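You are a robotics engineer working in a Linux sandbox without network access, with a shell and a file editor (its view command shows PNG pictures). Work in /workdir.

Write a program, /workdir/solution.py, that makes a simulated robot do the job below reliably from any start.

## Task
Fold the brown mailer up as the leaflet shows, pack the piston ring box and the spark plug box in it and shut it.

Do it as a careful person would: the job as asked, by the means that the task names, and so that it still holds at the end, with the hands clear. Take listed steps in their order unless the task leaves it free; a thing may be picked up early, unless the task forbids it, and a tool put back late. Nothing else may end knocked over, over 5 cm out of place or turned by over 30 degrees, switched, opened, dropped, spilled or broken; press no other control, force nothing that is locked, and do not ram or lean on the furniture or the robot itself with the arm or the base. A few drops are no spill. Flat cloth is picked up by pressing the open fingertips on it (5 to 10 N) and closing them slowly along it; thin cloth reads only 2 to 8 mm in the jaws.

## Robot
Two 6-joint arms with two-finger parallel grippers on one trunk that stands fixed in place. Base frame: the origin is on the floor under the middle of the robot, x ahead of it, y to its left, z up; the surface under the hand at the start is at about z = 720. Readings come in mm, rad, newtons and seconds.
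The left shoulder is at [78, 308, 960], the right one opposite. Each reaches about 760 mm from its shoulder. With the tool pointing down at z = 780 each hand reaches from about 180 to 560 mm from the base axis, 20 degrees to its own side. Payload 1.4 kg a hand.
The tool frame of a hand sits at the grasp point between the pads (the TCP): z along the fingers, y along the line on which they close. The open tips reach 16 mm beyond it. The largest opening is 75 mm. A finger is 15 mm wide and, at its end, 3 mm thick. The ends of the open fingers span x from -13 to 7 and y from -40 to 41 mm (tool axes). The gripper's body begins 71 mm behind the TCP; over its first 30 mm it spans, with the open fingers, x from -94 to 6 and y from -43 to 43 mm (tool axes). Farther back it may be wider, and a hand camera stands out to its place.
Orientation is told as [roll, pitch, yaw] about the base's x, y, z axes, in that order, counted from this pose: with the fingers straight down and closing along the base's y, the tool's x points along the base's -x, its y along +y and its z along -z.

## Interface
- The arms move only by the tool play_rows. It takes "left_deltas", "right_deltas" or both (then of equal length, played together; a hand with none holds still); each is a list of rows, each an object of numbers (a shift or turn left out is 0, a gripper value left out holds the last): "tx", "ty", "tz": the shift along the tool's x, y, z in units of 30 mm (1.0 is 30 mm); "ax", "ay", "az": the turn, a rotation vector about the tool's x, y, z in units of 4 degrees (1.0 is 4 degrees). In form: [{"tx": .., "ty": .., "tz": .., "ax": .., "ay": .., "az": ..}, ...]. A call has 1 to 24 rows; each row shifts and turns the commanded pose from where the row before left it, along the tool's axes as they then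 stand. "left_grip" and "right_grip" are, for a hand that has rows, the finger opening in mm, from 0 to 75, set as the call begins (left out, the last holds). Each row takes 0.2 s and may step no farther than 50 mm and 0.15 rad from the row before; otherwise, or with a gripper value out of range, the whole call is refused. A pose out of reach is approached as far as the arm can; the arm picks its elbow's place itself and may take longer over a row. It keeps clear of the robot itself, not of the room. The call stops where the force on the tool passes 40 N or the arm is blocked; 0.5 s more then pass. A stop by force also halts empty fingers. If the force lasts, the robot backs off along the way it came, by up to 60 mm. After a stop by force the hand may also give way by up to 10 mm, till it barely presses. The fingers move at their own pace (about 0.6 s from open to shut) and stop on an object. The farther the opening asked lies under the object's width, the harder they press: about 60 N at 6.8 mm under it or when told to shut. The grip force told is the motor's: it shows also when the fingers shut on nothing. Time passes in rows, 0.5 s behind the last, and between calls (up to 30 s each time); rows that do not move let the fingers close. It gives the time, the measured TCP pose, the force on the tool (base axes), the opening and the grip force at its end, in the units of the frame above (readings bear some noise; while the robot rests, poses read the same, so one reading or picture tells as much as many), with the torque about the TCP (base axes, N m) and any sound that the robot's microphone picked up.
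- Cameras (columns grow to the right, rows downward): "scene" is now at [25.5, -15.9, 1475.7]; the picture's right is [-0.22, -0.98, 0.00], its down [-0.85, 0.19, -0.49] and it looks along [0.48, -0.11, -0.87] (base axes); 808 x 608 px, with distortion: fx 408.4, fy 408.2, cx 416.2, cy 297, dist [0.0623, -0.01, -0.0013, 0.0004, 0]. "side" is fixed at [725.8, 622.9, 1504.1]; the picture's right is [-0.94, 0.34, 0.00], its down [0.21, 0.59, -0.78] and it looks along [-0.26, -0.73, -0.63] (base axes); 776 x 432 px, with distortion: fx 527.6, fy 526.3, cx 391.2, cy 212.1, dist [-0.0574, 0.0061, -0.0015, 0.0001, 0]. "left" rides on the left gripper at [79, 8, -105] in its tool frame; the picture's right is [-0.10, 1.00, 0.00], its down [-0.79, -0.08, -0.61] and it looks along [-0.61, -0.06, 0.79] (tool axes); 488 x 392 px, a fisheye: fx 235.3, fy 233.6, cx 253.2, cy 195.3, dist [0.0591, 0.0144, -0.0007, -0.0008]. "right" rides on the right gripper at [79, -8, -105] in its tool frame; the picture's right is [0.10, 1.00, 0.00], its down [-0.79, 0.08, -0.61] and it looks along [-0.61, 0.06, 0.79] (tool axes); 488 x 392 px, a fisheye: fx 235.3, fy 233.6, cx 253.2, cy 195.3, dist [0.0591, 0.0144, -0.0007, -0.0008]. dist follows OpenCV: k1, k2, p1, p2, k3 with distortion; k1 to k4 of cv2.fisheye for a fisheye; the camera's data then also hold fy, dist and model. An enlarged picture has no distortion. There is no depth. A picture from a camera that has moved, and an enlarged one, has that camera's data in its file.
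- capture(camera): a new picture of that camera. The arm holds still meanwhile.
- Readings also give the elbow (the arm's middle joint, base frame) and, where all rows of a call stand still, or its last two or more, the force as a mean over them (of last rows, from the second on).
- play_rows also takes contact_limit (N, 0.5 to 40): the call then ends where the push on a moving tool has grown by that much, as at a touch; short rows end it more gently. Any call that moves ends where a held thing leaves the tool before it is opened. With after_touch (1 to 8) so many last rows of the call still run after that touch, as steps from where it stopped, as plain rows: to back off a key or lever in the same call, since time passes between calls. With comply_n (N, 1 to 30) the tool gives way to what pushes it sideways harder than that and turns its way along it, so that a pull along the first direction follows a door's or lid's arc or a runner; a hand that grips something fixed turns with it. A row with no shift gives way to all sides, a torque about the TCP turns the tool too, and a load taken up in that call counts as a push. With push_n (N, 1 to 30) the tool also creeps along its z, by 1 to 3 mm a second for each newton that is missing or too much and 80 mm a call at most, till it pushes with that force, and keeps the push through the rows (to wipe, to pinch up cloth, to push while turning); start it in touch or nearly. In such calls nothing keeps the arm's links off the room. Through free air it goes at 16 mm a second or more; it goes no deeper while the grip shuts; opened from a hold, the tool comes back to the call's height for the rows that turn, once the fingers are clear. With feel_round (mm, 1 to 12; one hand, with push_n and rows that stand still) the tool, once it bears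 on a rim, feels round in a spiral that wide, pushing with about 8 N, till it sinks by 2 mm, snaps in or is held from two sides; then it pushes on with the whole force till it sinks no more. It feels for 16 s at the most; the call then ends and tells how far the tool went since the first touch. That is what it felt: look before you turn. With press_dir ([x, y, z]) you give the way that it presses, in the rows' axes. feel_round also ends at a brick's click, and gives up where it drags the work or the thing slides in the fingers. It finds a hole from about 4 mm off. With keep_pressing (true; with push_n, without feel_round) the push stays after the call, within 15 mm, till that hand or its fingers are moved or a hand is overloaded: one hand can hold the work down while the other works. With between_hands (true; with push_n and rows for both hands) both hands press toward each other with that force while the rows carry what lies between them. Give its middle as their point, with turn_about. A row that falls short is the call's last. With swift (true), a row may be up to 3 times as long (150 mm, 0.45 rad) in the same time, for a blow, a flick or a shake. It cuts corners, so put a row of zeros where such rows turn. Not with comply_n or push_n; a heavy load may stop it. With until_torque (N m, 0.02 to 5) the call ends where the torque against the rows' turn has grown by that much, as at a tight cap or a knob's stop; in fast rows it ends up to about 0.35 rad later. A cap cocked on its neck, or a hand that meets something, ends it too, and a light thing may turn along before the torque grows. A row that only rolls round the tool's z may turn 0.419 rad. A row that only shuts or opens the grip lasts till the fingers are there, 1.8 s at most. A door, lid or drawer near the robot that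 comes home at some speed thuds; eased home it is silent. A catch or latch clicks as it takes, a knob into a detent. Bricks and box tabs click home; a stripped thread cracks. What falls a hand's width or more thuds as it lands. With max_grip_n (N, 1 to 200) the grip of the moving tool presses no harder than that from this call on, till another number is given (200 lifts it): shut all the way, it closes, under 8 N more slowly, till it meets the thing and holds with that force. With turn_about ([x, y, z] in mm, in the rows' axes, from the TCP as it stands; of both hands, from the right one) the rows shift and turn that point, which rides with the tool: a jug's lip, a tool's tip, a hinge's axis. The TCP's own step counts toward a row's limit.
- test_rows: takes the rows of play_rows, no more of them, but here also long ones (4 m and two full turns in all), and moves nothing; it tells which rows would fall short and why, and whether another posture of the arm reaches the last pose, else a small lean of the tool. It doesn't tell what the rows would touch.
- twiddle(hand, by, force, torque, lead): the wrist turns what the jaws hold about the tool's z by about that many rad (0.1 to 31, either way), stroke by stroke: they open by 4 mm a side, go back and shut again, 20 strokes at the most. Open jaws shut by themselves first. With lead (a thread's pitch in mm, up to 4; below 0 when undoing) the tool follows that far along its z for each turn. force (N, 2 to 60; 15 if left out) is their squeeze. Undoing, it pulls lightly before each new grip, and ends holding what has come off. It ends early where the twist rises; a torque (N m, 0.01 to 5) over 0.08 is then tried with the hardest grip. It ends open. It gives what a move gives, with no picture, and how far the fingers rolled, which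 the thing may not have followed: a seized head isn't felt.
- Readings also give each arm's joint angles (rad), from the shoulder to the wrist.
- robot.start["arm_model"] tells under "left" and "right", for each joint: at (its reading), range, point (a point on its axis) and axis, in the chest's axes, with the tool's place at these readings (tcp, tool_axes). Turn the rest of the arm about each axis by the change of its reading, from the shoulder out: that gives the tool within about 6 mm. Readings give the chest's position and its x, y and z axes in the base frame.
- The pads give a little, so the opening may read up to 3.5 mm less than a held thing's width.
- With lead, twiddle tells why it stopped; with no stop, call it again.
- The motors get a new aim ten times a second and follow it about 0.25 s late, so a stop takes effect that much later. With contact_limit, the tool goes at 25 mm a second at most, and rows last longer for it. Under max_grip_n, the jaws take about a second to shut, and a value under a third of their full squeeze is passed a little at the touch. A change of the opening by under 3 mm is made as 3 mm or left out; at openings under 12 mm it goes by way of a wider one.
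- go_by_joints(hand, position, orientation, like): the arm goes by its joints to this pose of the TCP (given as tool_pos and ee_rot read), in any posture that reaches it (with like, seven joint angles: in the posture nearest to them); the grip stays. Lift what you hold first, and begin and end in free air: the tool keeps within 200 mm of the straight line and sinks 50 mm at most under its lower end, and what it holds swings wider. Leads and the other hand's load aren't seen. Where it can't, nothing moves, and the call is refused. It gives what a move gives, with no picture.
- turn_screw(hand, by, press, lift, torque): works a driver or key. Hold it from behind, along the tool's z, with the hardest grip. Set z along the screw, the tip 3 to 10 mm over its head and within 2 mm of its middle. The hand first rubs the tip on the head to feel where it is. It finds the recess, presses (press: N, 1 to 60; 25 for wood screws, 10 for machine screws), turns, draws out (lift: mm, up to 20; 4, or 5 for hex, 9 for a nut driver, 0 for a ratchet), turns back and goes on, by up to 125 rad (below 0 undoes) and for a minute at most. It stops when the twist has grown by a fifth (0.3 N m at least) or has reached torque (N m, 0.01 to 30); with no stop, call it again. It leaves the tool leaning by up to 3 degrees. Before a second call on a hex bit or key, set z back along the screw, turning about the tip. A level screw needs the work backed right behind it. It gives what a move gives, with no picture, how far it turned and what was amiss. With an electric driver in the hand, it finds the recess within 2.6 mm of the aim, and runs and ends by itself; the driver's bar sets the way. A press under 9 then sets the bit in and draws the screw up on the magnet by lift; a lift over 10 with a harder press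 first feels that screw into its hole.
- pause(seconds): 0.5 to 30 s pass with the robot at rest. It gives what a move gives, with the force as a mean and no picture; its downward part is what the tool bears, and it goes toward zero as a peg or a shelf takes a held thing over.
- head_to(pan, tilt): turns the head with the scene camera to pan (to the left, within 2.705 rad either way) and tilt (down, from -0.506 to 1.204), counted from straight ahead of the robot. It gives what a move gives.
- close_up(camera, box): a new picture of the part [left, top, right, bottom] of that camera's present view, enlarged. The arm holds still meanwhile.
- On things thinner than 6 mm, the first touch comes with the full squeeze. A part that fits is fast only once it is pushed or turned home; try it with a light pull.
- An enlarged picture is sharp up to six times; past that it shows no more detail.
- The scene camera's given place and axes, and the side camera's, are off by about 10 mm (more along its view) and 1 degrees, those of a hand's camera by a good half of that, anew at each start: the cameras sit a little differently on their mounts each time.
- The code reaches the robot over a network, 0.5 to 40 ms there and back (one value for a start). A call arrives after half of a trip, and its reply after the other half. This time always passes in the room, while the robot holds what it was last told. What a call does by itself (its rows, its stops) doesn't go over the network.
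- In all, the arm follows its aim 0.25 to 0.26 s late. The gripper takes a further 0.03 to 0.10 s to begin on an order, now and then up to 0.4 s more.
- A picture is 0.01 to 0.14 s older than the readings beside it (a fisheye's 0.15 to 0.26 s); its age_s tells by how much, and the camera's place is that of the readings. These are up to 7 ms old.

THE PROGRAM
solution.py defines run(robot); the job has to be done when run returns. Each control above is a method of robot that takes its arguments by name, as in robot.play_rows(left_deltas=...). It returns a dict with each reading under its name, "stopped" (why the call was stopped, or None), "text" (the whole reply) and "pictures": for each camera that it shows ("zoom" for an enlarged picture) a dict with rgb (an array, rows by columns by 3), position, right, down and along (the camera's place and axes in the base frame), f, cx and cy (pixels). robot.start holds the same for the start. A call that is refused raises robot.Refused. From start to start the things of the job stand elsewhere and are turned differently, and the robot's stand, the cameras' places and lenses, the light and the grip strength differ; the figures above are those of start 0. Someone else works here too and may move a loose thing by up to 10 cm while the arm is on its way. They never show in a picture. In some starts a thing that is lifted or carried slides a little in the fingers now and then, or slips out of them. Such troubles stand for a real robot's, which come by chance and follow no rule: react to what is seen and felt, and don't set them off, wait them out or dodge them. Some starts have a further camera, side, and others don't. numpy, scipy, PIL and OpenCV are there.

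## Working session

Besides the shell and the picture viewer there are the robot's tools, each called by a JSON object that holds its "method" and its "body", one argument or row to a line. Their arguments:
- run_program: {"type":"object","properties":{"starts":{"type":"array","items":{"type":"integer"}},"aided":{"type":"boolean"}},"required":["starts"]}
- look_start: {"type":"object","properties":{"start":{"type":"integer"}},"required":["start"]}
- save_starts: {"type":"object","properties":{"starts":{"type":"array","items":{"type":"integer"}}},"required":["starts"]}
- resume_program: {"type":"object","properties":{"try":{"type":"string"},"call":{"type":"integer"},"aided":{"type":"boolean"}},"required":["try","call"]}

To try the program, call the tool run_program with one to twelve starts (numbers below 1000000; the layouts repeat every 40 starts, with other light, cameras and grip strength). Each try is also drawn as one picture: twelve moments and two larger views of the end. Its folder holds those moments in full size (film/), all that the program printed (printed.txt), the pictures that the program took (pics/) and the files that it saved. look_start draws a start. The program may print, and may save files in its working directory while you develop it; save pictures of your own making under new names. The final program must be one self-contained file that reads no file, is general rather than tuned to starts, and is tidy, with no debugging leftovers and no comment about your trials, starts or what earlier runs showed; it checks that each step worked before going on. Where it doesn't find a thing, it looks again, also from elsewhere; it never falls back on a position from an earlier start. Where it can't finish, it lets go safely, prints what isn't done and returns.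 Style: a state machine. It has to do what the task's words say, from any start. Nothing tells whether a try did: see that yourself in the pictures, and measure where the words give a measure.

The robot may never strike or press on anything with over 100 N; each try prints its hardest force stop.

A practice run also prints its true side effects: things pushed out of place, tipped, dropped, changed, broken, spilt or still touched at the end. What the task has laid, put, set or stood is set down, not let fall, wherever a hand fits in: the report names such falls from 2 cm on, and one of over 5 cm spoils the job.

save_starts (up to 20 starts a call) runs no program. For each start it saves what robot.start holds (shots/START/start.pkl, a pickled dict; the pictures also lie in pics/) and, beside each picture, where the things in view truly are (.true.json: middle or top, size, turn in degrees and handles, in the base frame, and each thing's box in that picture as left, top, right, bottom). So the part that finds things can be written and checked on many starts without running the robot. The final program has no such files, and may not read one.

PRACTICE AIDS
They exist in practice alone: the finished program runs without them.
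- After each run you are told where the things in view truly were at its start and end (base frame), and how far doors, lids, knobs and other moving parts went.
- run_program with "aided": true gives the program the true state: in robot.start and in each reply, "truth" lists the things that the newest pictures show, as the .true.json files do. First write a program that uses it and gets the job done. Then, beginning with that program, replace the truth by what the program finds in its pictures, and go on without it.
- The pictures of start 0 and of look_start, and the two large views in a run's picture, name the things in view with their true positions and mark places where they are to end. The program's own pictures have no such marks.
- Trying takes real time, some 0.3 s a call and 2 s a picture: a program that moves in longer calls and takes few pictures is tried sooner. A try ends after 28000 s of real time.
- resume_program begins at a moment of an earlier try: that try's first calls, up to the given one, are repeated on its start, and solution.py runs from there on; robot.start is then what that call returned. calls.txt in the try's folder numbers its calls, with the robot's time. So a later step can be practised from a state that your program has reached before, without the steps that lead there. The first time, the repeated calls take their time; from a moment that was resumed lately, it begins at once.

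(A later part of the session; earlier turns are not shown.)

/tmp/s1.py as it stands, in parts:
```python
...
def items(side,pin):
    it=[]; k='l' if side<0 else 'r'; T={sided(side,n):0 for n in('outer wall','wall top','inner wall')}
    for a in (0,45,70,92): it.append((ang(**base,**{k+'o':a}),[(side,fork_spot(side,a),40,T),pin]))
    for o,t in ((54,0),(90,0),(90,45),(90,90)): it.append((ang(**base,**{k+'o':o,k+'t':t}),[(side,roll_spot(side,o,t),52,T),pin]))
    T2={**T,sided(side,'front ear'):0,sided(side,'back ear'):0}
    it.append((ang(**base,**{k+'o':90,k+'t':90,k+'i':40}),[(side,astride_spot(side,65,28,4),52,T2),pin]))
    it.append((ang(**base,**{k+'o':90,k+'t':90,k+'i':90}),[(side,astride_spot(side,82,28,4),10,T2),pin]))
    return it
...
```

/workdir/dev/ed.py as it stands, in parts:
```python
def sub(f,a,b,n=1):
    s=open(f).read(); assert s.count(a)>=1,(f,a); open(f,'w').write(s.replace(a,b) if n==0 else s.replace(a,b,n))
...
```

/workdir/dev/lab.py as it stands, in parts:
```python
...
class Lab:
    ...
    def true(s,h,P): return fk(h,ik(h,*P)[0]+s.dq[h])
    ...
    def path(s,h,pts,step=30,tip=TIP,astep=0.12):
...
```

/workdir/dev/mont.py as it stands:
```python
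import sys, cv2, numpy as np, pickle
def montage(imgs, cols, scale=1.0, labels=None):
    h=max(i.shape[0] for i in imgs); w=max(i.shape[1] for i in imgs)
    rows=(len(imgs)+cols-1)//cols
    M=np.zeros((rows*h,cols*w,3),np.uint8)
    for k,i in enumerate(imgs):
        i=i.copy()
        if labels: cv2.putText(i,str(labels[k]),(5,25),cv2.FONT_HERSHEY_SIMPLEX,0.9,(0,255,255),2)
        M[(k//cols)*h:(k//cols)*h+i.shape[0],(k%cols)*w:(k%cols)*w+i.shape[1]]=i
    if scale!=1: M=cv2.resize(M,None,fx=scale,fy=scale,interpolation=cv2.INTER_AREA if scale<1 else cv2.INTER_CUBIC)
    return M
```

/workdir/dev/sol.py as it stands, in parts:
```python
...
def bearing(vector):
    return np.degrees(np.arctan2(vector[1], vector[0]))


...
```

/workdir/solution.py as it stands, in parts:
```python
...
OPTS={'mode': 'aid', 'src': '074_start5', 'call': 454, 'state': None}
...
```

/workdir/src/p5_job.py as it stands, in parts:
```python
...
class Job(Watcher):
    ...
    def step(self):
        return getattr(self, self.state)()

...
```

```bash
cd /workdir && cat dev/wrap.py dev/build.py dev/dry.py dev/ed.py dev/see.py dev/addstate.py dev/ld.py
```

```text
import sys,os,pickle,glob,time,types,json
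sys.path.insert(0,'/workdir/dev')
import lab as OLD
np.set_printoptions(precision=1,suppress=True,linewidth=200)
LONG={v:k for k,v in OLD.SHORT.items()}
class Tap:
    "counts calls, keeps truth, saves pictures with their context"
    def __init__(s,robot,n=0): s.r=robot; s.start=robot.start; s.n=n; s.fresh={}; s.job=None; s.last=robot.start
    def __getattr__(s,name):
        def f(**kw):
            s.n+=1; r=getattr(s.r,name)(**kw)
            for l in r['text'].split('\n'):
                if any(w in l for w in('sound','heard','out of reach','click','thud')): print(f'   [{s.n}] TEXT',l[:200])
            if r.get('stopped'): print(f'   [{s.n}] STOP',r['stopped'])
            if 'left_tool_pos' in r: s.last=r
            if name=='play_rows' and s.job:
              for a in [a for a in s.job.arms.values() if a.name+'_deltas' in kw]:
                a.read(r); A=s.job.mailer.axes if s.job.mailer else np.eye(3); o=s.job.mailer.centre if s.job.mailer else 0
                with open('log.txt','a') as fh: print(f"[{s.n}] {a.name[0]} n{len(kw[a.name+'_deltas'])} goal",(a.goal.point-o)@A,'ff',a.goal.force@A,'miss',a.miss()@A,'rot',np.degrees(turn_vector(a.goal.axes@a.spot().axes.T))@A,'F',np.array(r[a.name+'_ft_force'])@A,'g',a.gap,r[a.name+'_grip_force'],'| lead',np.degrees(a.lead),'lack',np.degrees(a.wanted-a.joints()),file=fh)
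            if r.get('pictures') and name in('capture','close_up'):
                s.fresh={t['name']:t for t in r.get('truth',[])}
                for k,c in r['pictures'].items():
                    j=s.job; c=dict(c); c['rgb']=cv2.imencode('.png',c['rgb'])[1]
                    with open('data.pkl','ab') as fh: pickle.dump(dict(n=s.n,name=name,kw=kw,pic=c,truth=s.fresh,state=j.state,job=freeze(j)),fh)
            return r
        return f
class P(pickle.Pickler):
    def persistent_id(s,o):
        if isinstance(o,Tap): return 'tap'
        if isinstance(o,type) and globals().get(o.__name__) is o and o.__module__==Tap.__module__: return 'C'+o.__name__
def freeze(o):
    import io,copyreg
    def enc(x,memo):
        if id(x) in memo: return memo[id(x)]
        if isinstance(x,Tap): return None
        if type(x).__module__==Tap.__module__:
            d=memo[id(x)]={'__class':type(x).__name__}; d.update({k:enc(v,memo) for k,v in vars(x).items()}); return d
        if type(x) is dict: return {k:(np.zeros(v.shape[:2]+(0,),np.uint8) if k=='rgb' else enc(v,memo)) for k,v in x.items()}
        if type(x) in(list,tuple): return type(x)(enc(v,memo) for v in x)
        return x
    return pickle.dumps(enc(o,{}))
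def thaw(b):
    def dec(x,memo):
        if id(x) in memo: return memo[id(x)]
        if type(x) is dict and '__class' in x:
            o=memo[id(x)]=object.__new__(globals()[x['__class']]); o.__dict__.update({k:dec(v,memo) for k,v in x.items() if k!='__class'}); return o
        if type(x) is dict: return {k:dec(v,memo) for k,v in x.items()}
        if type(x) in(list,tuple): return type(x)(dec(v,memo) for v in x)
        return x
    return dec(pickle.loads(b),{})
def angles_text(A): return ' '.join(f"{OLD.SHORT[k]}={v:.0f}" for k,v in A.items() if abs(v)>1.5)
def overlay(view,state,k=1.0):
    im=cv2.resize((255*(view.given.picture['rgb'][...,::-1]/255.)**.7).astype(np.uint8),None,fx=k,fy=k,interpolation=cv2.INTER_CUBIC)
    e=view.edges(state); a=view.agreement(e)
    for u,f,g,dk in zip(e.pixels,e.free,a,e.dark): cv2.circle(im,tuple(((u+.5)*k*8-4).astype(int)),10 if dk else 6,((0,255,0) if f else (255,255,0)) if g>.5 else ((0,0,255) if f else (255,0,255)),-1,cv2.LINE_AA,3)
    return im
def truth_text(s,compare=False):
    T=s.robot.fresh; m=T.get('brown mailer'); A={k:T['brown mailer '+k]['now'] for k in NAMES[1:] if 'brown mailer '+k in T}; B=s.mailer.angles
    t=f"box {m['centre'][0]:.0f},{m['centre'][1]:.0f},{m['centre'][2]-721:.0f} {m['yaw']:.0f} t{m['tilt']} | " if m else ''
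    if not T: return f"est {s.mailer.centre[0]:.0f},{s.mailer.centre[1]:.0f} {s.mailer.yaw:.0f} | "+angles_text(B)
    for k in ('piston ring box','spark plug box'):
        if m and k in T and np.linalg.norm(np.subtract(T[k]['centre'],m['centre']))<160: t+=f"{k[:5]} {(np.subtract(T[k]['centre'],(*m['centre'][:2],720))@about(Z,m['yaw']))} {wrapped(T[k]['yaw']-m['yaw']-90,180):.0f} | "
    if A.get('left inner wall',0)>90 and A.get('right inner wall',0)>90: A={k:v for k,v in A.items() if k.split()[-1] in('lid','wing','flap') or k in('front wall','back wall')}
    return t+' '.join(f"{OLD.SHORT[k]}={v:.0f}"+(f"[{B[k]:.0f}]" if compare and abs(B[k]-v)>(1.5 if k in('back wall','front wall') else 5) else '') for k,v in A.items() if abs(v)>2.5 or compare and abs(B[k]-v)>5)
def explain(s,view,needed=GOOD_SHARE,orig=Watcher.explain,fit=Belief.fit):
    got=[]; Belief.fit=lambda b,v:got.append(fit(b,v)) or got[0]; a=view.arm
    def tip(st): tcp,ax=links(a.name,view.joints+arm_error(st,a.name))[:2]; return mailer_of(st).from_base(tcp+ax@TIP)
    old=s.belief.state.copy()
    if a: old[SLACK[a.name]]=np.degrees(a.offset)-old[ZEROS[a.name]]
    ok=orig(s,view,needed); Belief.fit=fit; st,_,share=got[0]
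    cv2.imwrite(f"v{s.robot.n:03d}_{s.state}_{a.name if a else 'scene'}.jpg",overlay(view,st,1.5 if a else 1))
    if a:
        t=f"[{s.robot.n}] sight {a.name[0]} {share:.2f} corr {tip(st)-tip(old)}"
        if not ok or abs(tip(st)-tip(old)).max()>7: print(t)
        else: print(t,file=open('log.txt','a'))
    else: print(f"[{s.robot.n}] LOOK {share:.2f}",truth_text(s,True) if s.mailer else '')
    return ok
Watcher.explain=explain
def peek(s,tag='',side=False):
    if OPTS['mode']!='aid': return
    if side and not hasattr(s,'sidecam'): s.sidecam={k:v for k,v in s.call('capture',camera='side')['pictures']['side'].items() if k!='rgb'}
    if side:
        u=OLD.project(s.sidecam,s.mailer.to_base(vec(0,0,50)))[0]; h=60; im=s.call('close_up',camera='side',box=[int(u[0]-h*1.33),int(u[1]-h),int(u[0]+h*1.33),int(u[1]+h)])['pictures']['zoom']['rgb']
    else: im=s.head_view(s.mailer.to_base(vec(0,10,40)),150).given.picture['rgb']
    cv2.imwrite(f"v{s.robot.n:03d}_{tag}_peek.jpg",im[...,::-1]); print(f'[{s.robot.n}] peek {tag}',truth_text(s))
Job.peek=peek
def tell(s,arm,tag=''):
    m=s.mailer; print(f'   [{s.robot.n}] {tag} {arm.name[0]} goal',m.from_base(arm.goal.point),'miss',arm.miss()@m.axes,'F',np.array(s.robot.last[arm.name+'_ft_force'])@m.axes,'gap',arm.gap,s.robot.last.get(arm.name+'_grip_force'))
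Job.tell=tell
exec(open('/workdir/dev/exp.py').read())
def patch(job):
    for p,b in zip(job.parcels,(-19,34)): p.berth=b
    job.clicks=getattr(job,'clicks',0)
    for a in job.arms.values():
        if not hasattr(a,'slack'): a.slack=BACKLASH*np.clip(a.lead/PLAY,-1,1)
def run(robot):
    if OPTS['src']:
        src=glob.glob(f"/workdir/runs/{OPTS['src']}*")[0]; job=thaw(pickle.load(open(src+'/state.pkl','rb'))[OPTS['call']]); tap=job.robot=Tap(robot,OPTS['call']); patch(job)
        if OPTS['state']: job.state=OPTS['state']
        if 'target' in OPTS: x,y,a=eval(OPTS['target']); job.target=Mailer(vec(x,y,720),a)
    else:
        tap=Tap(robot); job=Job(tap)
    tap.job=job; hist={}; step=type(job).step
    def logged(s):
        hist[tap.n]=freeze(s); pickle.dump(hist,open('state.pkl','wb'))
        if s.state==OPTS.get('stop'): print(f'== [{tap.n}] stop before',s.state); raise SystemExit
        s.patience=3 if s.state in('park','drag') else int(OPTS.get('patience',0))
        print(f'== [{tap.n}]',s.state); return step(s)
    type(job).step=logged
    try: job.run()
    except SystemExit: pass
"""build.py [final | aid [TRY CALL [STATE]]] [-s STOPSTATE] : concatenates src into solution.py"""
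import sys,glob,json
a=sys.argv[1:]; opts={}
while len(a)>1 and a[-2].startswith('--'): opts[a[-2][2:]]=a[-1]; a=a[:-2]
code=''.join(open(f).read() for f in sorted(glob.glob('/workdir/src/p*.py')))
open('/workdir/dev/sol.py','w').write(code)
if a and a[0]!='final':
    opts.update(mode=a[0],src=a[1] if len(a)>1 else None,call=int(a[2]) if len(a)>2 else None,state=a[3] if len(a)>3 else None)
    code+=f"\nOPTS={opts!r}\n"+open('/workdir/dev/wrap.py').read()
if a: open('/workdir/solution.py','w').write(code)
"""dry.py : runs the resumed dev build against a perfect robot that sees nothing new; prints reach and clearance per call"""
import sys; sys.path.insert(0,'/workdir/dev')
src=open('/workdir/solution.py').read(); exec(src.replace('def run(','def run_('))
job=thaw(pickle.load(open(glob.glob(f"/workdir/runs/{OPTS['src']}*")[0]+'/state.pkl','rb'))[OPTS['call']])
patch(job)
if OPTS['state']: job.state=OPTS['state']
V='-v' in sys.argv
class Fake:
    n=OPTS['call']; last={h+'_ft_force':[0,0,0] for h in('left','right')}; gaps={a.name:a.gap for a in job.arms.values()}; pose={a.name:a.sent for a in job.arms.values()}
    def reply(s):
        r={'stopped':None,'text':''}
        for a in job.arms.values():
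            q=a.wanted-a.bending(a.wanted,a.load); p,R=links(a.name,q)[:2]
            r.update({a.name+'_tool_pos':p,a.name+'_ee_rot':Rotation.from_matrix(R@POINTING_DOWN).as_euler('xyz'),a.name+'_finger_gap':s.gaps[a.name],a.name+'_ft_force':[0,0,0],a.name+'_grip_force':0})
        return r
    def play_rows(s,**kw):
        s.n+=1; job.clicks+=1
        for a in job.arms.values():
            if a.name+'_grip' in kw: s.gaps[a.name]=kw[a.name+'_grip']
            if a.name+'_deltas' not in kw: continue
            p,R=s.pose[a.name]; mg=tr=og=999; o=job.other(a); ob=arm_balls(o.name,solve(o.name,*s.pose[o.name])[0],s.gaps[o.name])
            for d in kw[a.name+'_deltas']:
                g=lambda k:d.get(k,0); p=p+R@vec(g('tx'),g('ty'),g('tz'))*30; R=R@turn(np.radians(vec(g('ax'),g('ay'),g('az'))*4))
                q,m=solve(a.name,p,R); b=arm_balls(a.name,q,s.gaps[a.name]); mg=min(mg,m); tr=min(tr,gap_to_trunk(b)); og=min(og,gap_between(b,ob))
            s.pose[a.name]=p,R; b=arm_balls(a.name,a.wanted,s.gaps[a.name]); z=(b[18:,2]-b[18:,3]).min()-720
            if V or mg<.1 or tr<10 or og<15 or z<8: print(f"  [{s.n}] {a.name[0]} n{len(kw[a.name+'_deltas'])} reach {mg:.2f} trunk {tr:.0f} other {og:.0f} z {z:.0f}",job.mailer.from_base(a.goal.point))
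        return s.reply()
    def __getattr__(s,k): return lambda **kw: s.reply()
job.robot=Fake()
for k in('look','peek','sight','look_at_parcels','look_at_parcel','tell','search_mailer','snap','slot'): setattr(type(job),k,lambda *a,**k:None)
class FV:
    def camera(s,*a): return None
Job.sight=lambda *a,**k:FV()
fit_parcel=lambda v,c,p,r:(p,1.)
if hasattr(Job,'crease'):
    c0,r0=Job.push,Job.raise_wall
    def c1(s,side,hinge,stroke,aim,goal,e): c0(s,side,hinge,stroke,aim,goal,e); s.expect({hinge:goal})
    def r1(s,w): r0(s,w); s.expect({w:40})
    Job.push,Job.raise_wall=c1,r1
    sl=Job.slide
    def s1(s,p): sl(s,p); s.belief.state[PLACE]=*s.target.centre[:2],s.target.yaw; s.adopt()
    Job.slide=s1
t=time.time()
while job.state not in('done',OPTS.get('stop')): print('==',job.state); job.state=job.step()
print('dry ok',job.robot.n-OPTS['call'],'calls',round(time.time()-t,1),'s')
def sub(f,a,b,n=1):
    s=open(f).read(); assert s.count(a)>=1,(f,a); open(f,'w').write(s.replace(a,b) if n==0 else s.replace(a,b,n))
def between(f,a,b,new):
    s=open(f).read(); i=s.index(a); j=s.index(b,i); open(f,'w').write(s[:i]+new+s[j:])
P1,P2,P3,P4,P5=['/workdir/src/'+n for n in('p1_arm.py','p2_mailer.py','p3_sight.py','p4_motion.py','p5_job.py')]
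import sys,glob,os; sys.path.insert(0,'/workdir/dev')
from mont import *
run=sorted(glob.glob('/workdir/runs/*'))[-1] if sys.argv[1]=='last' else glob.glob(f'/workdir/runs/{sys.argv[1]}*')[0]
pat=sys.argv[2] if len(sys.argv)>2 else ''
F=[f for f in sorted(glob.glob(run+'/v*.jpg')) if any(p in os.path.basename(f) for p in pat.split(','))]
if len(sys.argv)>4: F=eval('F['+sys.argv[4]+']')
cols=int(sys.argv[3]) if len(sys.argv)>3 else 3
imgs=[cv2.imread(f) for f in F]
imgs=[cv2.resize(i,(640,int(640*i.shape[0]/i.shape[1])),interpolation=cv2.INTER_AREA) for i in imgs]
imgs=[(255*(i/255.)**0.7).astype(np.uint8) for i in imgs]
M=montage(imgs,cols,1,[os.path.basename(f)[1:-4] for f in F])
k=min(1,1600/M.shape[1],1300/M.shape[0])
cv2.imwrite('/workdir/view/a.png',cv2.resize(M,None,fx=k,fy=k,interpolation=cv2.INTER_AREA)); print(run,len(F))
import sys; sys.path.insert(0,'/workdir/dev')
from ld import *
run,n=sys.argv[1],int(sys.argv[2]); D=rundir(run); H=pickle.load(open(D+'/state.pkl','rb'))
for d in data(run):
    if d['n']==n: H[n]=freeze(d['job']); pickle.dump(H,open(D+'/state.pkl','wb')); print('ok',d['state'])
import sys,glob; sys.path.insert(0,'/workdir/dev')
OPTS={}
exec(''.join(open(f).read() for f in sorted(glob.glob('/workdir/src/p*.py')))); exec(open('/workdir/dev/wrap.py').read().replace('def run(','def run_('))
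def rundir(r): return sorted(glob.glob('/workdir/runs/*'))[-1] if r=='last' else glob.glob(f'/workdir/runs/{r}*')[0]
def data(r):
    with open(rundir(r)+'/data.pkl','rb') as f:
        while True:
            try: d=pickle.load(f)
            except EOFError: return
            d['pic']['rgb']=cv2.imdecode(d['pic']['rgb'],1); d['job']=thaw(d['job']); yield d
```

```bash
cd /workdir && cat dev/opt.py dev/chk.py dev/vis.py dev/tops.py dev/exp.py; ls shots/0 shots/0/pics; python3 -c "
import json
t=json.load(open('shots/0/pics/000_scene.true.json'))
print(type(t)); 
for x in (t if isinstance(t,list) else t.get('things',t)): print({k:v for k,v in x.items() if k in('name','centre','size','yaw','top')})
" | head -30
```

```text
from chk import *
EDGES=[170,320,130,200]
def backgap(b,e):
    d=(b[:,0]-b[:,1]-e)/2**.5; h=b[:,2]-720
    return min((np.hypot(np.maximum(k-d,0),np.maximum(h-t,0))-b[:,3]).min() for k,t in BACK_OF_BENCH)
TIPS=[0,1,2,3,9,10,11,12]
def score(items,poses=(0,1,2,3),detail=False):
    "items: (angles, [(side,spot,gap,touch-names)...]); gives weighted least clearance"
    T=[]
    for k,(A,hands) in enumerate(items):
        for i in poses:
            B=[balls_in(s,sp,g,POSES[i]) for s,sp,g,_ in hands]
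            for (s,sp,g,touch),(b,c,mg,j) in zip(hands,B):
                w=f'#{k} {"L" if s<0 else "R"} p{i}'
                T+=[(mg*120,f'{w} reach{j} {mg:.2f}'),(gap_to_trunk(c),w+' trunk'),(1.5*backgap(b,EDGES[i]),w+' back')]
                if i==poses[0]:
                    T.append((2.5*((b[18:,2]-b[18:,3]).min()-720-3),w+' bench'))
                    M=replace(POSES[i],angles=A); g1=M.gaps_to(b); g2=M.gaps_to(np.delete(b,TIPS,0)); fr=panel_frames(A)
                    for n in g1:
                        if n in touch:
                            if touch[n]: T.append((3*(g2[n]+touch[n]),f'{w} {OLD.SHORT.get(n,n)}* {g2[n]:.0f}'))
                        elif fr[n][0][2,2]<.99: T.append((3*g1[n],f'{w} {OLD.SHORT[n]} {g1[n]:.0f}'))
            if len(B)==2: T.append((min(gap_between(B[0][0],B[1][0]),gap_between(B[0][1],B[1][1])),f'#{k} p{i} arms'))
    if detail:
        seen={}
        for v,t in sorted(T):
            key=tuple(t.split()[1::2]) if 'arms' not in t else 'arms'
            seen.setdefault(key,f'{v:.0f}:{t}')
        return list(seen.values())[:6]
    v=np.array([t[0] for t in T]); v=np.minimum(v,45); return v.min()-3*np.log(np.exp(-(v-v.min())/3).sum())/2
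def search(f,x0,step,lo=None,hi=None,n=250,poses=(0,1,2,3),pull=0.):
    rng=np.random.default_rng(1); x=x0=vec(*x0); step=vec(*step)
    g=lambda x:score(f(x),poses)-pull*abs((x-x0)/np.maximum(step,1e-6)).sum()
    best=g(x)
    for i in range(n):
        y=x+rng.normal(size=len(x))*step*rng.choice([.3,1,2])*(rng.random(len(x))<.5)
        if lo is not None: y=np.clip(y,lo,hi)
        r=g(y)
        if r>best: x,best=y,r
    print(x.round().astype(int).tolist(),score(f(x.round()),poses,True)); return x
def att(keys,x,a,side=LEFT):
    t,k,c=[np.interp(a,keys,x[i::3][:len(keys)]) for i in range(3)]
    return lean(t,k,c) if side==LEFT else lean(180-t,k,180-c)
def pinspot(x,force=16): return replace(standing(vec(x[0],x[1],CARD),lean(*x[2:5])),force=-force*Z)
POSES[1]=Mailer(vec(410,-110,720),-90); EDGES[:]=[152,330,120,200]
BOX=dict(B=89,F=89,lfe=89,lbe=89,rfe=89,rbe=89,lo=90,lt=81,li=98,ro=90,rt=81,ri=98)
from ld import *
POSES=[Mailer(vec(385,29,720),-110),Mailer(vec(388,-60,720),-110),Mailer(vec(400,0,720),-90),Mailer(vec(450,0,720),-90),Mailer(vec(400,-50,720),-125)]
def ang(**k): return {**dict.fromkeys(NAMES[1:],0.),**{LONG[a]:v for a,v in k.items()}}
POSES=[Mailer(vec(400,20,720),-90),Mailer(vec(400,-80,720),-90),Mailer(vec(400,45,720),-90),Mailer(vec(440,0,720),-90)]
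def balls_in(side,spot,gap,m):
    "true and commanded balls, margin"
    name='left' if side<0 else 'right'; s=m.placed(spot); q,mg=solve(name,s.tcp,s.axes); P,A=links(name,q)[2:]
    load=np.cross(A,(s.point-P)/1000)@s.force; qc=q+load*(FLEX+1/GAINS); mg=min(mg,(qc-LOW).min(),(HIGH-qc).min())
    lim=np.r_[qc-LOW,HIGH-qc]; return arm_balls(name,q,gap),arm_balls(name,qc,gap),mg,(lim.argmin()%6+1 if lim.min()<=mg+1e-9 else 'r')
def chk(tag,side,spot,gap,angles=None,other=None,poses=None):
    out=[]; poses=poses or POSES
    for m in poses:
        b,c,mg,j=balls_in(side,spot,gap,m); t=f"{mg:5.2f}({j}) t{gap_to_trunk(c):4.0f}"
        if other: ob,oc,*_=balls_in(-side,*other,m); t+=f" o{gap_between(b,ob):4.0f}{gap_between(c,oc):4.0f}"
        out.append(t)
    m=replace(poses[0],angles=angles or ang()); b=balls_in(side,spot,gap,m)[0]
    g=m.gaps_to(np.delete(b,[0,9],0)); near=' '.join(f"{OLD.SHORT.get(k,k)}:{v:.0f}" for k,v in sorted(g.items(),key=lambda kv:kv[1])[:3])
    print(f"{tag:14s}",' | '.join(out),'||',near,'z',f"{(b[18:,2]-b[18:,3]).min()-720:.0f}")
def best_pin(side,work,states,gap=75,xs=range(-60,61,15),ys=range(-30,31,15),bonus=lambda x,y:0,top=4,tilts=(20,35,48),cap=30,cams=range(150,391,15)):
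    WB=[[np.vstack(x) for x in zip(*[balls_in(-side,s,g,m)[:2] for s,g in work])] for m in POSES]; res=[]
    for cam,tilt,d in product(cams,tilts,(0,-45,45,-90,90)):
        if d and gap>10: continue
        ax=lean(cam+180+d,tilt,cam)
        for x,y in product(xs,ys):
            sp=Spot(vec(x,y,3),ax,-20*Z)
            b=balls_in(side,sp,gap,POSES[0])[0]; pg=min([99]+[v for a in states for k,v in replace(POSES[0],angles=a).gaps_to(b).items() if panel_frames(a)[k][0][2,2]<.99])
            if pg<3: continue
            og=99; mg=9
            for m,w in zip(POSES,WB):
                b,c,g,_=balls_in(side,sp,gap,m); og=min(og,gap_between(b,w[0]),gap_between(c,w[1]),gap_to_trunk(c)); mg=min(mg,g)
            res.append((min(pg*2.5,og,mg*100,cap)+bonus(x,y)-tilt/100,(x,y),'cam',cam,'tilt',tilt,'d',d,'panel',round(pg),'arm',round(og),'reach',round(mg,2)))
    for r in sorted(res,reverse=True)[:top]: print('   ',round(r[0],1),*r[1:])
def part(i): return 'tip' if i<18 and i%9<4 else 'fing' if i<18 else 'body' if i<27 else 'motor' if i<31 else 'stalk' if i<35 else 'cam' if i==35 else ('j5','j5','wrist','knuckle')[i-36] if i<40 else 'fore'
def why(tag,side,spot,gap,work,angles,m=None):
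    m=m or POSES[0]; b,c,mg,j=balls_in(side,spot,gap,m); out=[]
    for s,g in work:
        for mine,o,t in zip((b,c),balls_in(-side,s,g,m),'tc'):
            G=np.linalg.norm(mine[:,None,:3]-o[None,:,:3],axis=2)-mine[:,None,3]-o[None,:,3]; i,k=np.unravel_index(G.argmin(),G.shape); out.append((round(G.min()),t,part(i),part(k),len(out)//2))
    M=replace(m,angles=angles); P=sorted((round(v),OLD.SHORT[k],part(i)) for i in range(len(b)) for k,v in M.gaps_to(b[i:i+1]).items() if panel_frames(angles)[k][0][2,2]<.99)
    print(tag,f'{mg:.2f}',min(out),P[:3],'z',round((b[18:,2]-b[18:,3]).min()-720))
def search_pin(side,work,states,gap,x0,lo,hi,bonus=lambda x:0,force=16,n=500):
    WB=[[np.vstack(x) for x in zip(*[balls_in(-side,s,g,m)[:2] for s,g in work])] for m in POSES]; rng=np.random.default_rng(0)
    up=[[k for k,f in panel_frames(a).items() if f[0][2,2]<.99] for a in states]
    def f(x):
        sp=Spot(vec(x[0],x[1],3),lean(x[2],x[3],x[4]),-force*Z); b=balls_in(side,sp,gap,POSES[0])[0]; pg=99; og=99; mg=9
        for a,u in zip(states,up):
            g=replace(POSES[0],angles=a).gaps_to(b); pg=min([pg]+[g[k]+5*(k in('lid','tuck flap') or 'wing' in k) for k in u])
        for m,w in zip(POSES,WB):
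            b,c,g,_=balls_in(side,sp,gap,m); og=min(og,gap_between(b,w[0]),gap_between(c,w[1]),gap_to_trunk(c)); mg=min(mg,g)
        return min(pg*3,og,mg*100,40)+bonus(x),round(pg),round(og),round(mg,2)
    x=vec(*x0); best=f(x)
    for i in range(n):
        y=np.clip(x+rng.normal(size=5)*[6,4,15,5,15]*rng.choice([.3,1,2]),lo,hi); r=f(y)
        if r[0]>best[0]: x,best=y,r
    print('  x,y,toward,tilt,cam',x.round(),best)
from ld import *
from mont import montage
def all_balls(arms,own=None):
    B=[] if own else [np.array([(105,y,850,68) for y in range(-400,401,30)],float)]
    for a in arms:
        b=arm_balls(a.name,a.joints(),a.gap)
        if a is own: b=b[:31]
        B.append(b+(0,0,0,3 if a is own else 8))
    return np.vstack(B)
def shot(s):
    r=pickle.load(open(f'/workdir/shots/{s}/start.pkl','rb')); p=r['pictures']['scene']; k=1.6
    K=np.array([[p['f'],0,p['cx']],[0,p['fy'],p['cy']],[0,0,1]]); K2=np.array([[p['f']*k,0,p['cx']*k],[0,p['f']*k,p['cy']*k],[0,0,1]])
    m=cv2.initUndistortRectifyMap(K,np.array(p['dist']),None,K2,(int(808*k),int(608*k)),cv2.CV_32FC1)
    q={kk:p[kk] for kk in('position','right','down','along')}; q.update(f=K2[0,0],cx=K2[0,2],cy=K2[1,2],rgb=cv2.remap(p['rgb'],*m,cv2.INTER_CUBIC))
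    T=json.load(open(glob.glob(f'/workdir/shots/{s}/pics/*scene.true.json')[0])); T=T if isinstance(T,list) else T.get('things',T)
    return r,q,{t['name']:t for t in T}
import sys,pickle,json; sys.path.insert(0,'/workdir/dev')
from base import *
from mont import montage
def top(cam,x0=150,x1=950,y0=-550,y1=550,res=2.,z=720):
    xs=np.arange(x1,x0,-res); ys=np.arange(y1,y0,-res); P=np.stack([*np.meshgrid(xs,ys,indexing='ij'),np.full((len(xs),len(ys)),z)],-1)
    u=project(cam,P.reshape(-1,3)).reshape(len(xs),len(ys),2).astype(np.float32)
    im=cv2.remap(cam['rgb'][...,::-1],u[...,0],u[...,1],cv2.INTER_LINEAR); im=(255*(im/255.)**.6).astype(np.uint8)
    for x in range(200,x1,100):
        for y in range(-500,y1,100): cv2.circle(im,(int((y1-y)/res),int((x1-x)/res)),2 if (x,y)!=(400,0) else 4,(0,255,255),-1)
    return im
if __name__=='__main__':
    S=[int(a) for a in sys.argv[1:]]
    cv2.imwrite('/workdir/view/a.png',montage([top(pickle.load(open(f'/workdir/shots/{s}/start.pkl','rb'))['pictures']['scene'],res=2.1) for s in S],3,1,[str(s) for s in S]))
def snap(self,arm,tag,point,half=45):
    time.sleep(.4); v=self.hand_view(arm); c=v.camera(self.belief.state); u=c.project(self.mailer.to_base(vec(*point)))
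    u=np.clip(u,(half*1.25,half),(488-half*1.25,392-half))
    r=self.call('close_up',camera=arm.name,box=[int(u[0]-half*1.25),int(u[1]-half),int(u[0]+half*1.25),int(u[1]+half)])
    cv2.imwrite(f"v{self.robot.n:03d}_{tag}_peek.jpg",r['pictures']['zoom']['rgb'][...,::-1]); print(f'[{self.robot.n}] snap',tag,truth_text(self))
Job.snap=snap
def slot(self,tag,side=1):
    im=self.head_view(self.mailer.to_base(vec(side*70,0,25)),55).given.picture['rgb']
    cv2.imwrite(f"v{self.robot.n:03d}_{tag}_peek.jpg",im[...,::-1]); print(f'[{self.robot.n}] peek {tag}',truth_text(self))
Job.slot=slot
def exp(self):
    self.hold_lid(RIGHT)
    side,hinge,stroke=LEFT,'tuck flap',TUCK_FLAP
    def spot(angle, effort=0.0, off=0.0):
        return stroke.spot(side, hinge, {**self.mailer.angles, hinge: angle}, effort, off)
    arm=self.arms[side]; first = spot(0, off=10)
    self.travel(arm, self.mailer.placed(first.shifted(-35 * first.axes[:, 2])), grip=0)
    self.sight(arm); self.work(arm, [first]); self.settle(arm, 2.5)
    for a in range(0,90,15):
        self.work(arm, [spot(angle, min(1, angle / 40)) for angle in steps(a, a+15, 6)], pace=14)
        self.tell(arm,str(a+15)); self.tell(self.arms[RIGHT]); self.peek(str(a+15),side=True)
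    return 'done'
Job.exp=exp
shots/0:
pics
start.pkl

shots/0/pics:
000_left.json
000_left.png
000_left.true.json
000_right.json
000_right.png
000_right.true.json
000_scene.json
000_scene.png
000_scene.true.json
000_side.json
000_side.png
000_side.true.json
<class 'dict'>
{'name': 'brown mailer', 'centre': [309.0, -171.0, 721.0], 'size': [171.0, 101.0, 3.0], 'yaw': -146.0}
{'name': 'piston ring box', 'centre': [573.0, -90.0, 728.0], 'size': [66.0, 55.0, 16.0], 'yaw': -14.0}
{'name': 'brown mailer inside', 'top': [311.0, -174.0, 723.0], 'size': [127.0, 74.0], 'yaw': -146.0}
{'name': 'spark plug box', 'centre': [645.0, 56.0, 730.0], 'size': [85.0, 24.0, 20.0], 'yaw': -91.0}
{'name': 'brown mailer back wall', 'centre': [354.0, -237.0, 721.0]}
{'name': 'brown mailer right back ear', 'centre': [266.0, -294.0, 721.0]}
{'name': 'brown mailer lid', 'centre': [398.0, -302.0, 721.0]}
{'name': 'brown mailer right outer wall', 'centre': [213.0, -236.0, 721.0]}
{'name': 'brown mailer right lid wing', 'centre': [318.0, -356.0, 721.0]}
{'name': 'brown mailer right wall top', 'centre': [186.0, -254.0, 721.0]}
{'name': 'brown mailer left back ear', 'centre': [439.0, -177.0, 721.0]}
{'name': 'brown mailer front wall', 'centre': [264.0, -105.0, 721.0]}
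{'name': 'brown mailer right front ear', 'centre': [178.0, -164.0, 721.0]}
{'name': 'brown mailer left outer wall', 'centre': [404.0, -106.0, 721.0]}
{'name': 'brown mailer right inner wall', 'centre': [159.0, -272.0, 721.0]}
{'name': 'brown mailer left lid wing', 'centre': [477.0, -248.0, 721.0]}
```

```bash
cd /workdir && ls -la --time-style=full-iso runs/066_start5 | head -20; ls runs/066_start5/pics | wc -l; du -sh runs; df -h /workdir | tail -1; free -m; nproc
```

```text
total 10872
drwxr-xr-x  4 agent agent    4096 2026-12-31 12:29:12.603988516 +0000 .
drwxr-xr-x 76 agent agent    4096 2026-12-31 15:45:54.396486296 +0000 ..
-rw-r--r--  1 agent agent    7061 1970-01-01 00:00:00.000000000 +0000 calls.txt
-rw-r--r--  1 agent agent 8090433 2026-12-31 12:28:54.971987772 +0000 data.pkl
drwxr-xr-x  2 agent agent    4096 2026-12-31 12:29:12.587988515 +0000 film
-rw-r--r--  1 agent agent  967613 1970-01-01 00:00:00.000000000 +0000 film.png
-rw-r--r--  1 agent agent   15868 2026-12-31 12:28:54.228400556 +0000 log.txt
drwxr-xr-x  2 agent agent    4096 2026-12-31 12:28:54.939593805 +0000 pics
-rw-r--r--  1 agent agent    1892 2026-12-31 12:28:55.385860454 +0000 printed.txt
-rw-r--r--  1 agent agent   89295 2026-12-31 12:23:12.001815467 +0000 solution.py
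-rw-r--r--  1 agent agent   78497 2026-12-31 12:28:55.385860454 +0000 state.pkl
-rw-r--r--  1 agent agent   94375 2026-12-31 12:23:21.896305384 +0000 v244_right_side_left.jpg
-rw-r--r--  1 agent agent  133751 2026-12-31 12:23:35.461866007 +0000 v251_right_side_scene.jpg
-rw-r--r--  1 agent agent  124468 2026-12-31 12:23:47.117129693 +0000 v253_right_side_right.jpg
-rw-r--r--  1 agent agent  110601 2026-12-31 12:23:57.712496701 +0000 v257_pushed_peek.jpg
-rw-r--r--  1 agent agent  135605 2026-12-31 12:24:03.697938123 +0000 v259_right_side_scene.jpg
-rw-r--r--  1 agent agent  127113 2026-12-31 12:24:14.812720542 +0000 v261_right_side_right.jpg
-rw-r--r--  1 agent agent  134894 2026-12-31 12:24:31.419063520 +0000 v267_right_side_scene.jpg
-rw-r--r--  1 agent agent  108662 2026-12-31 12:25:50.783840086 +0000 v280_low_peek.jpg
32
1.3G	runs
/dev/vda        252G  3.0G   79G   4% /
               total        used        free      shared  buff/cache   available
Mem:            3984         230        3844          13          66        3754
Swap:              0           0           0
2
```

```bash
cd /workdir && python3 - <<'E'
import sys; sys.path.insert(0,'dev')
from ed import *
sub('dev/wrap.py',"""        if s.state==OPTS.get('stop'): print(f'== [{tap.n}] stop before',s.state); raise SystemExit""","""        stamp=f"{time.strftime('%H:%M:%S')} t={tap.last['clock']:.0f} cpu={time.process_time():.0f}"
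        if s.state==OPTS.get('stop'): print(f'== [{tap.n}] stop before',s.state,stamp); raise SystemExit
        if s.state=='park': print('edge',bearing(s.edge[0]).round(1),round(s.edge[1]),'target',s.target.centre,[(p.centre.round(),round(p.yaw)) for p in s.parcels])""")
sub('dev/wrap.py',"print(f'== [{tap.n}]',s.state); return step(s)","print(f'== [{tap.n}]',s.state,stamp); return step(s)")
E
python3 dev/build.py aid --stop drag
```

```text
(no output)
```

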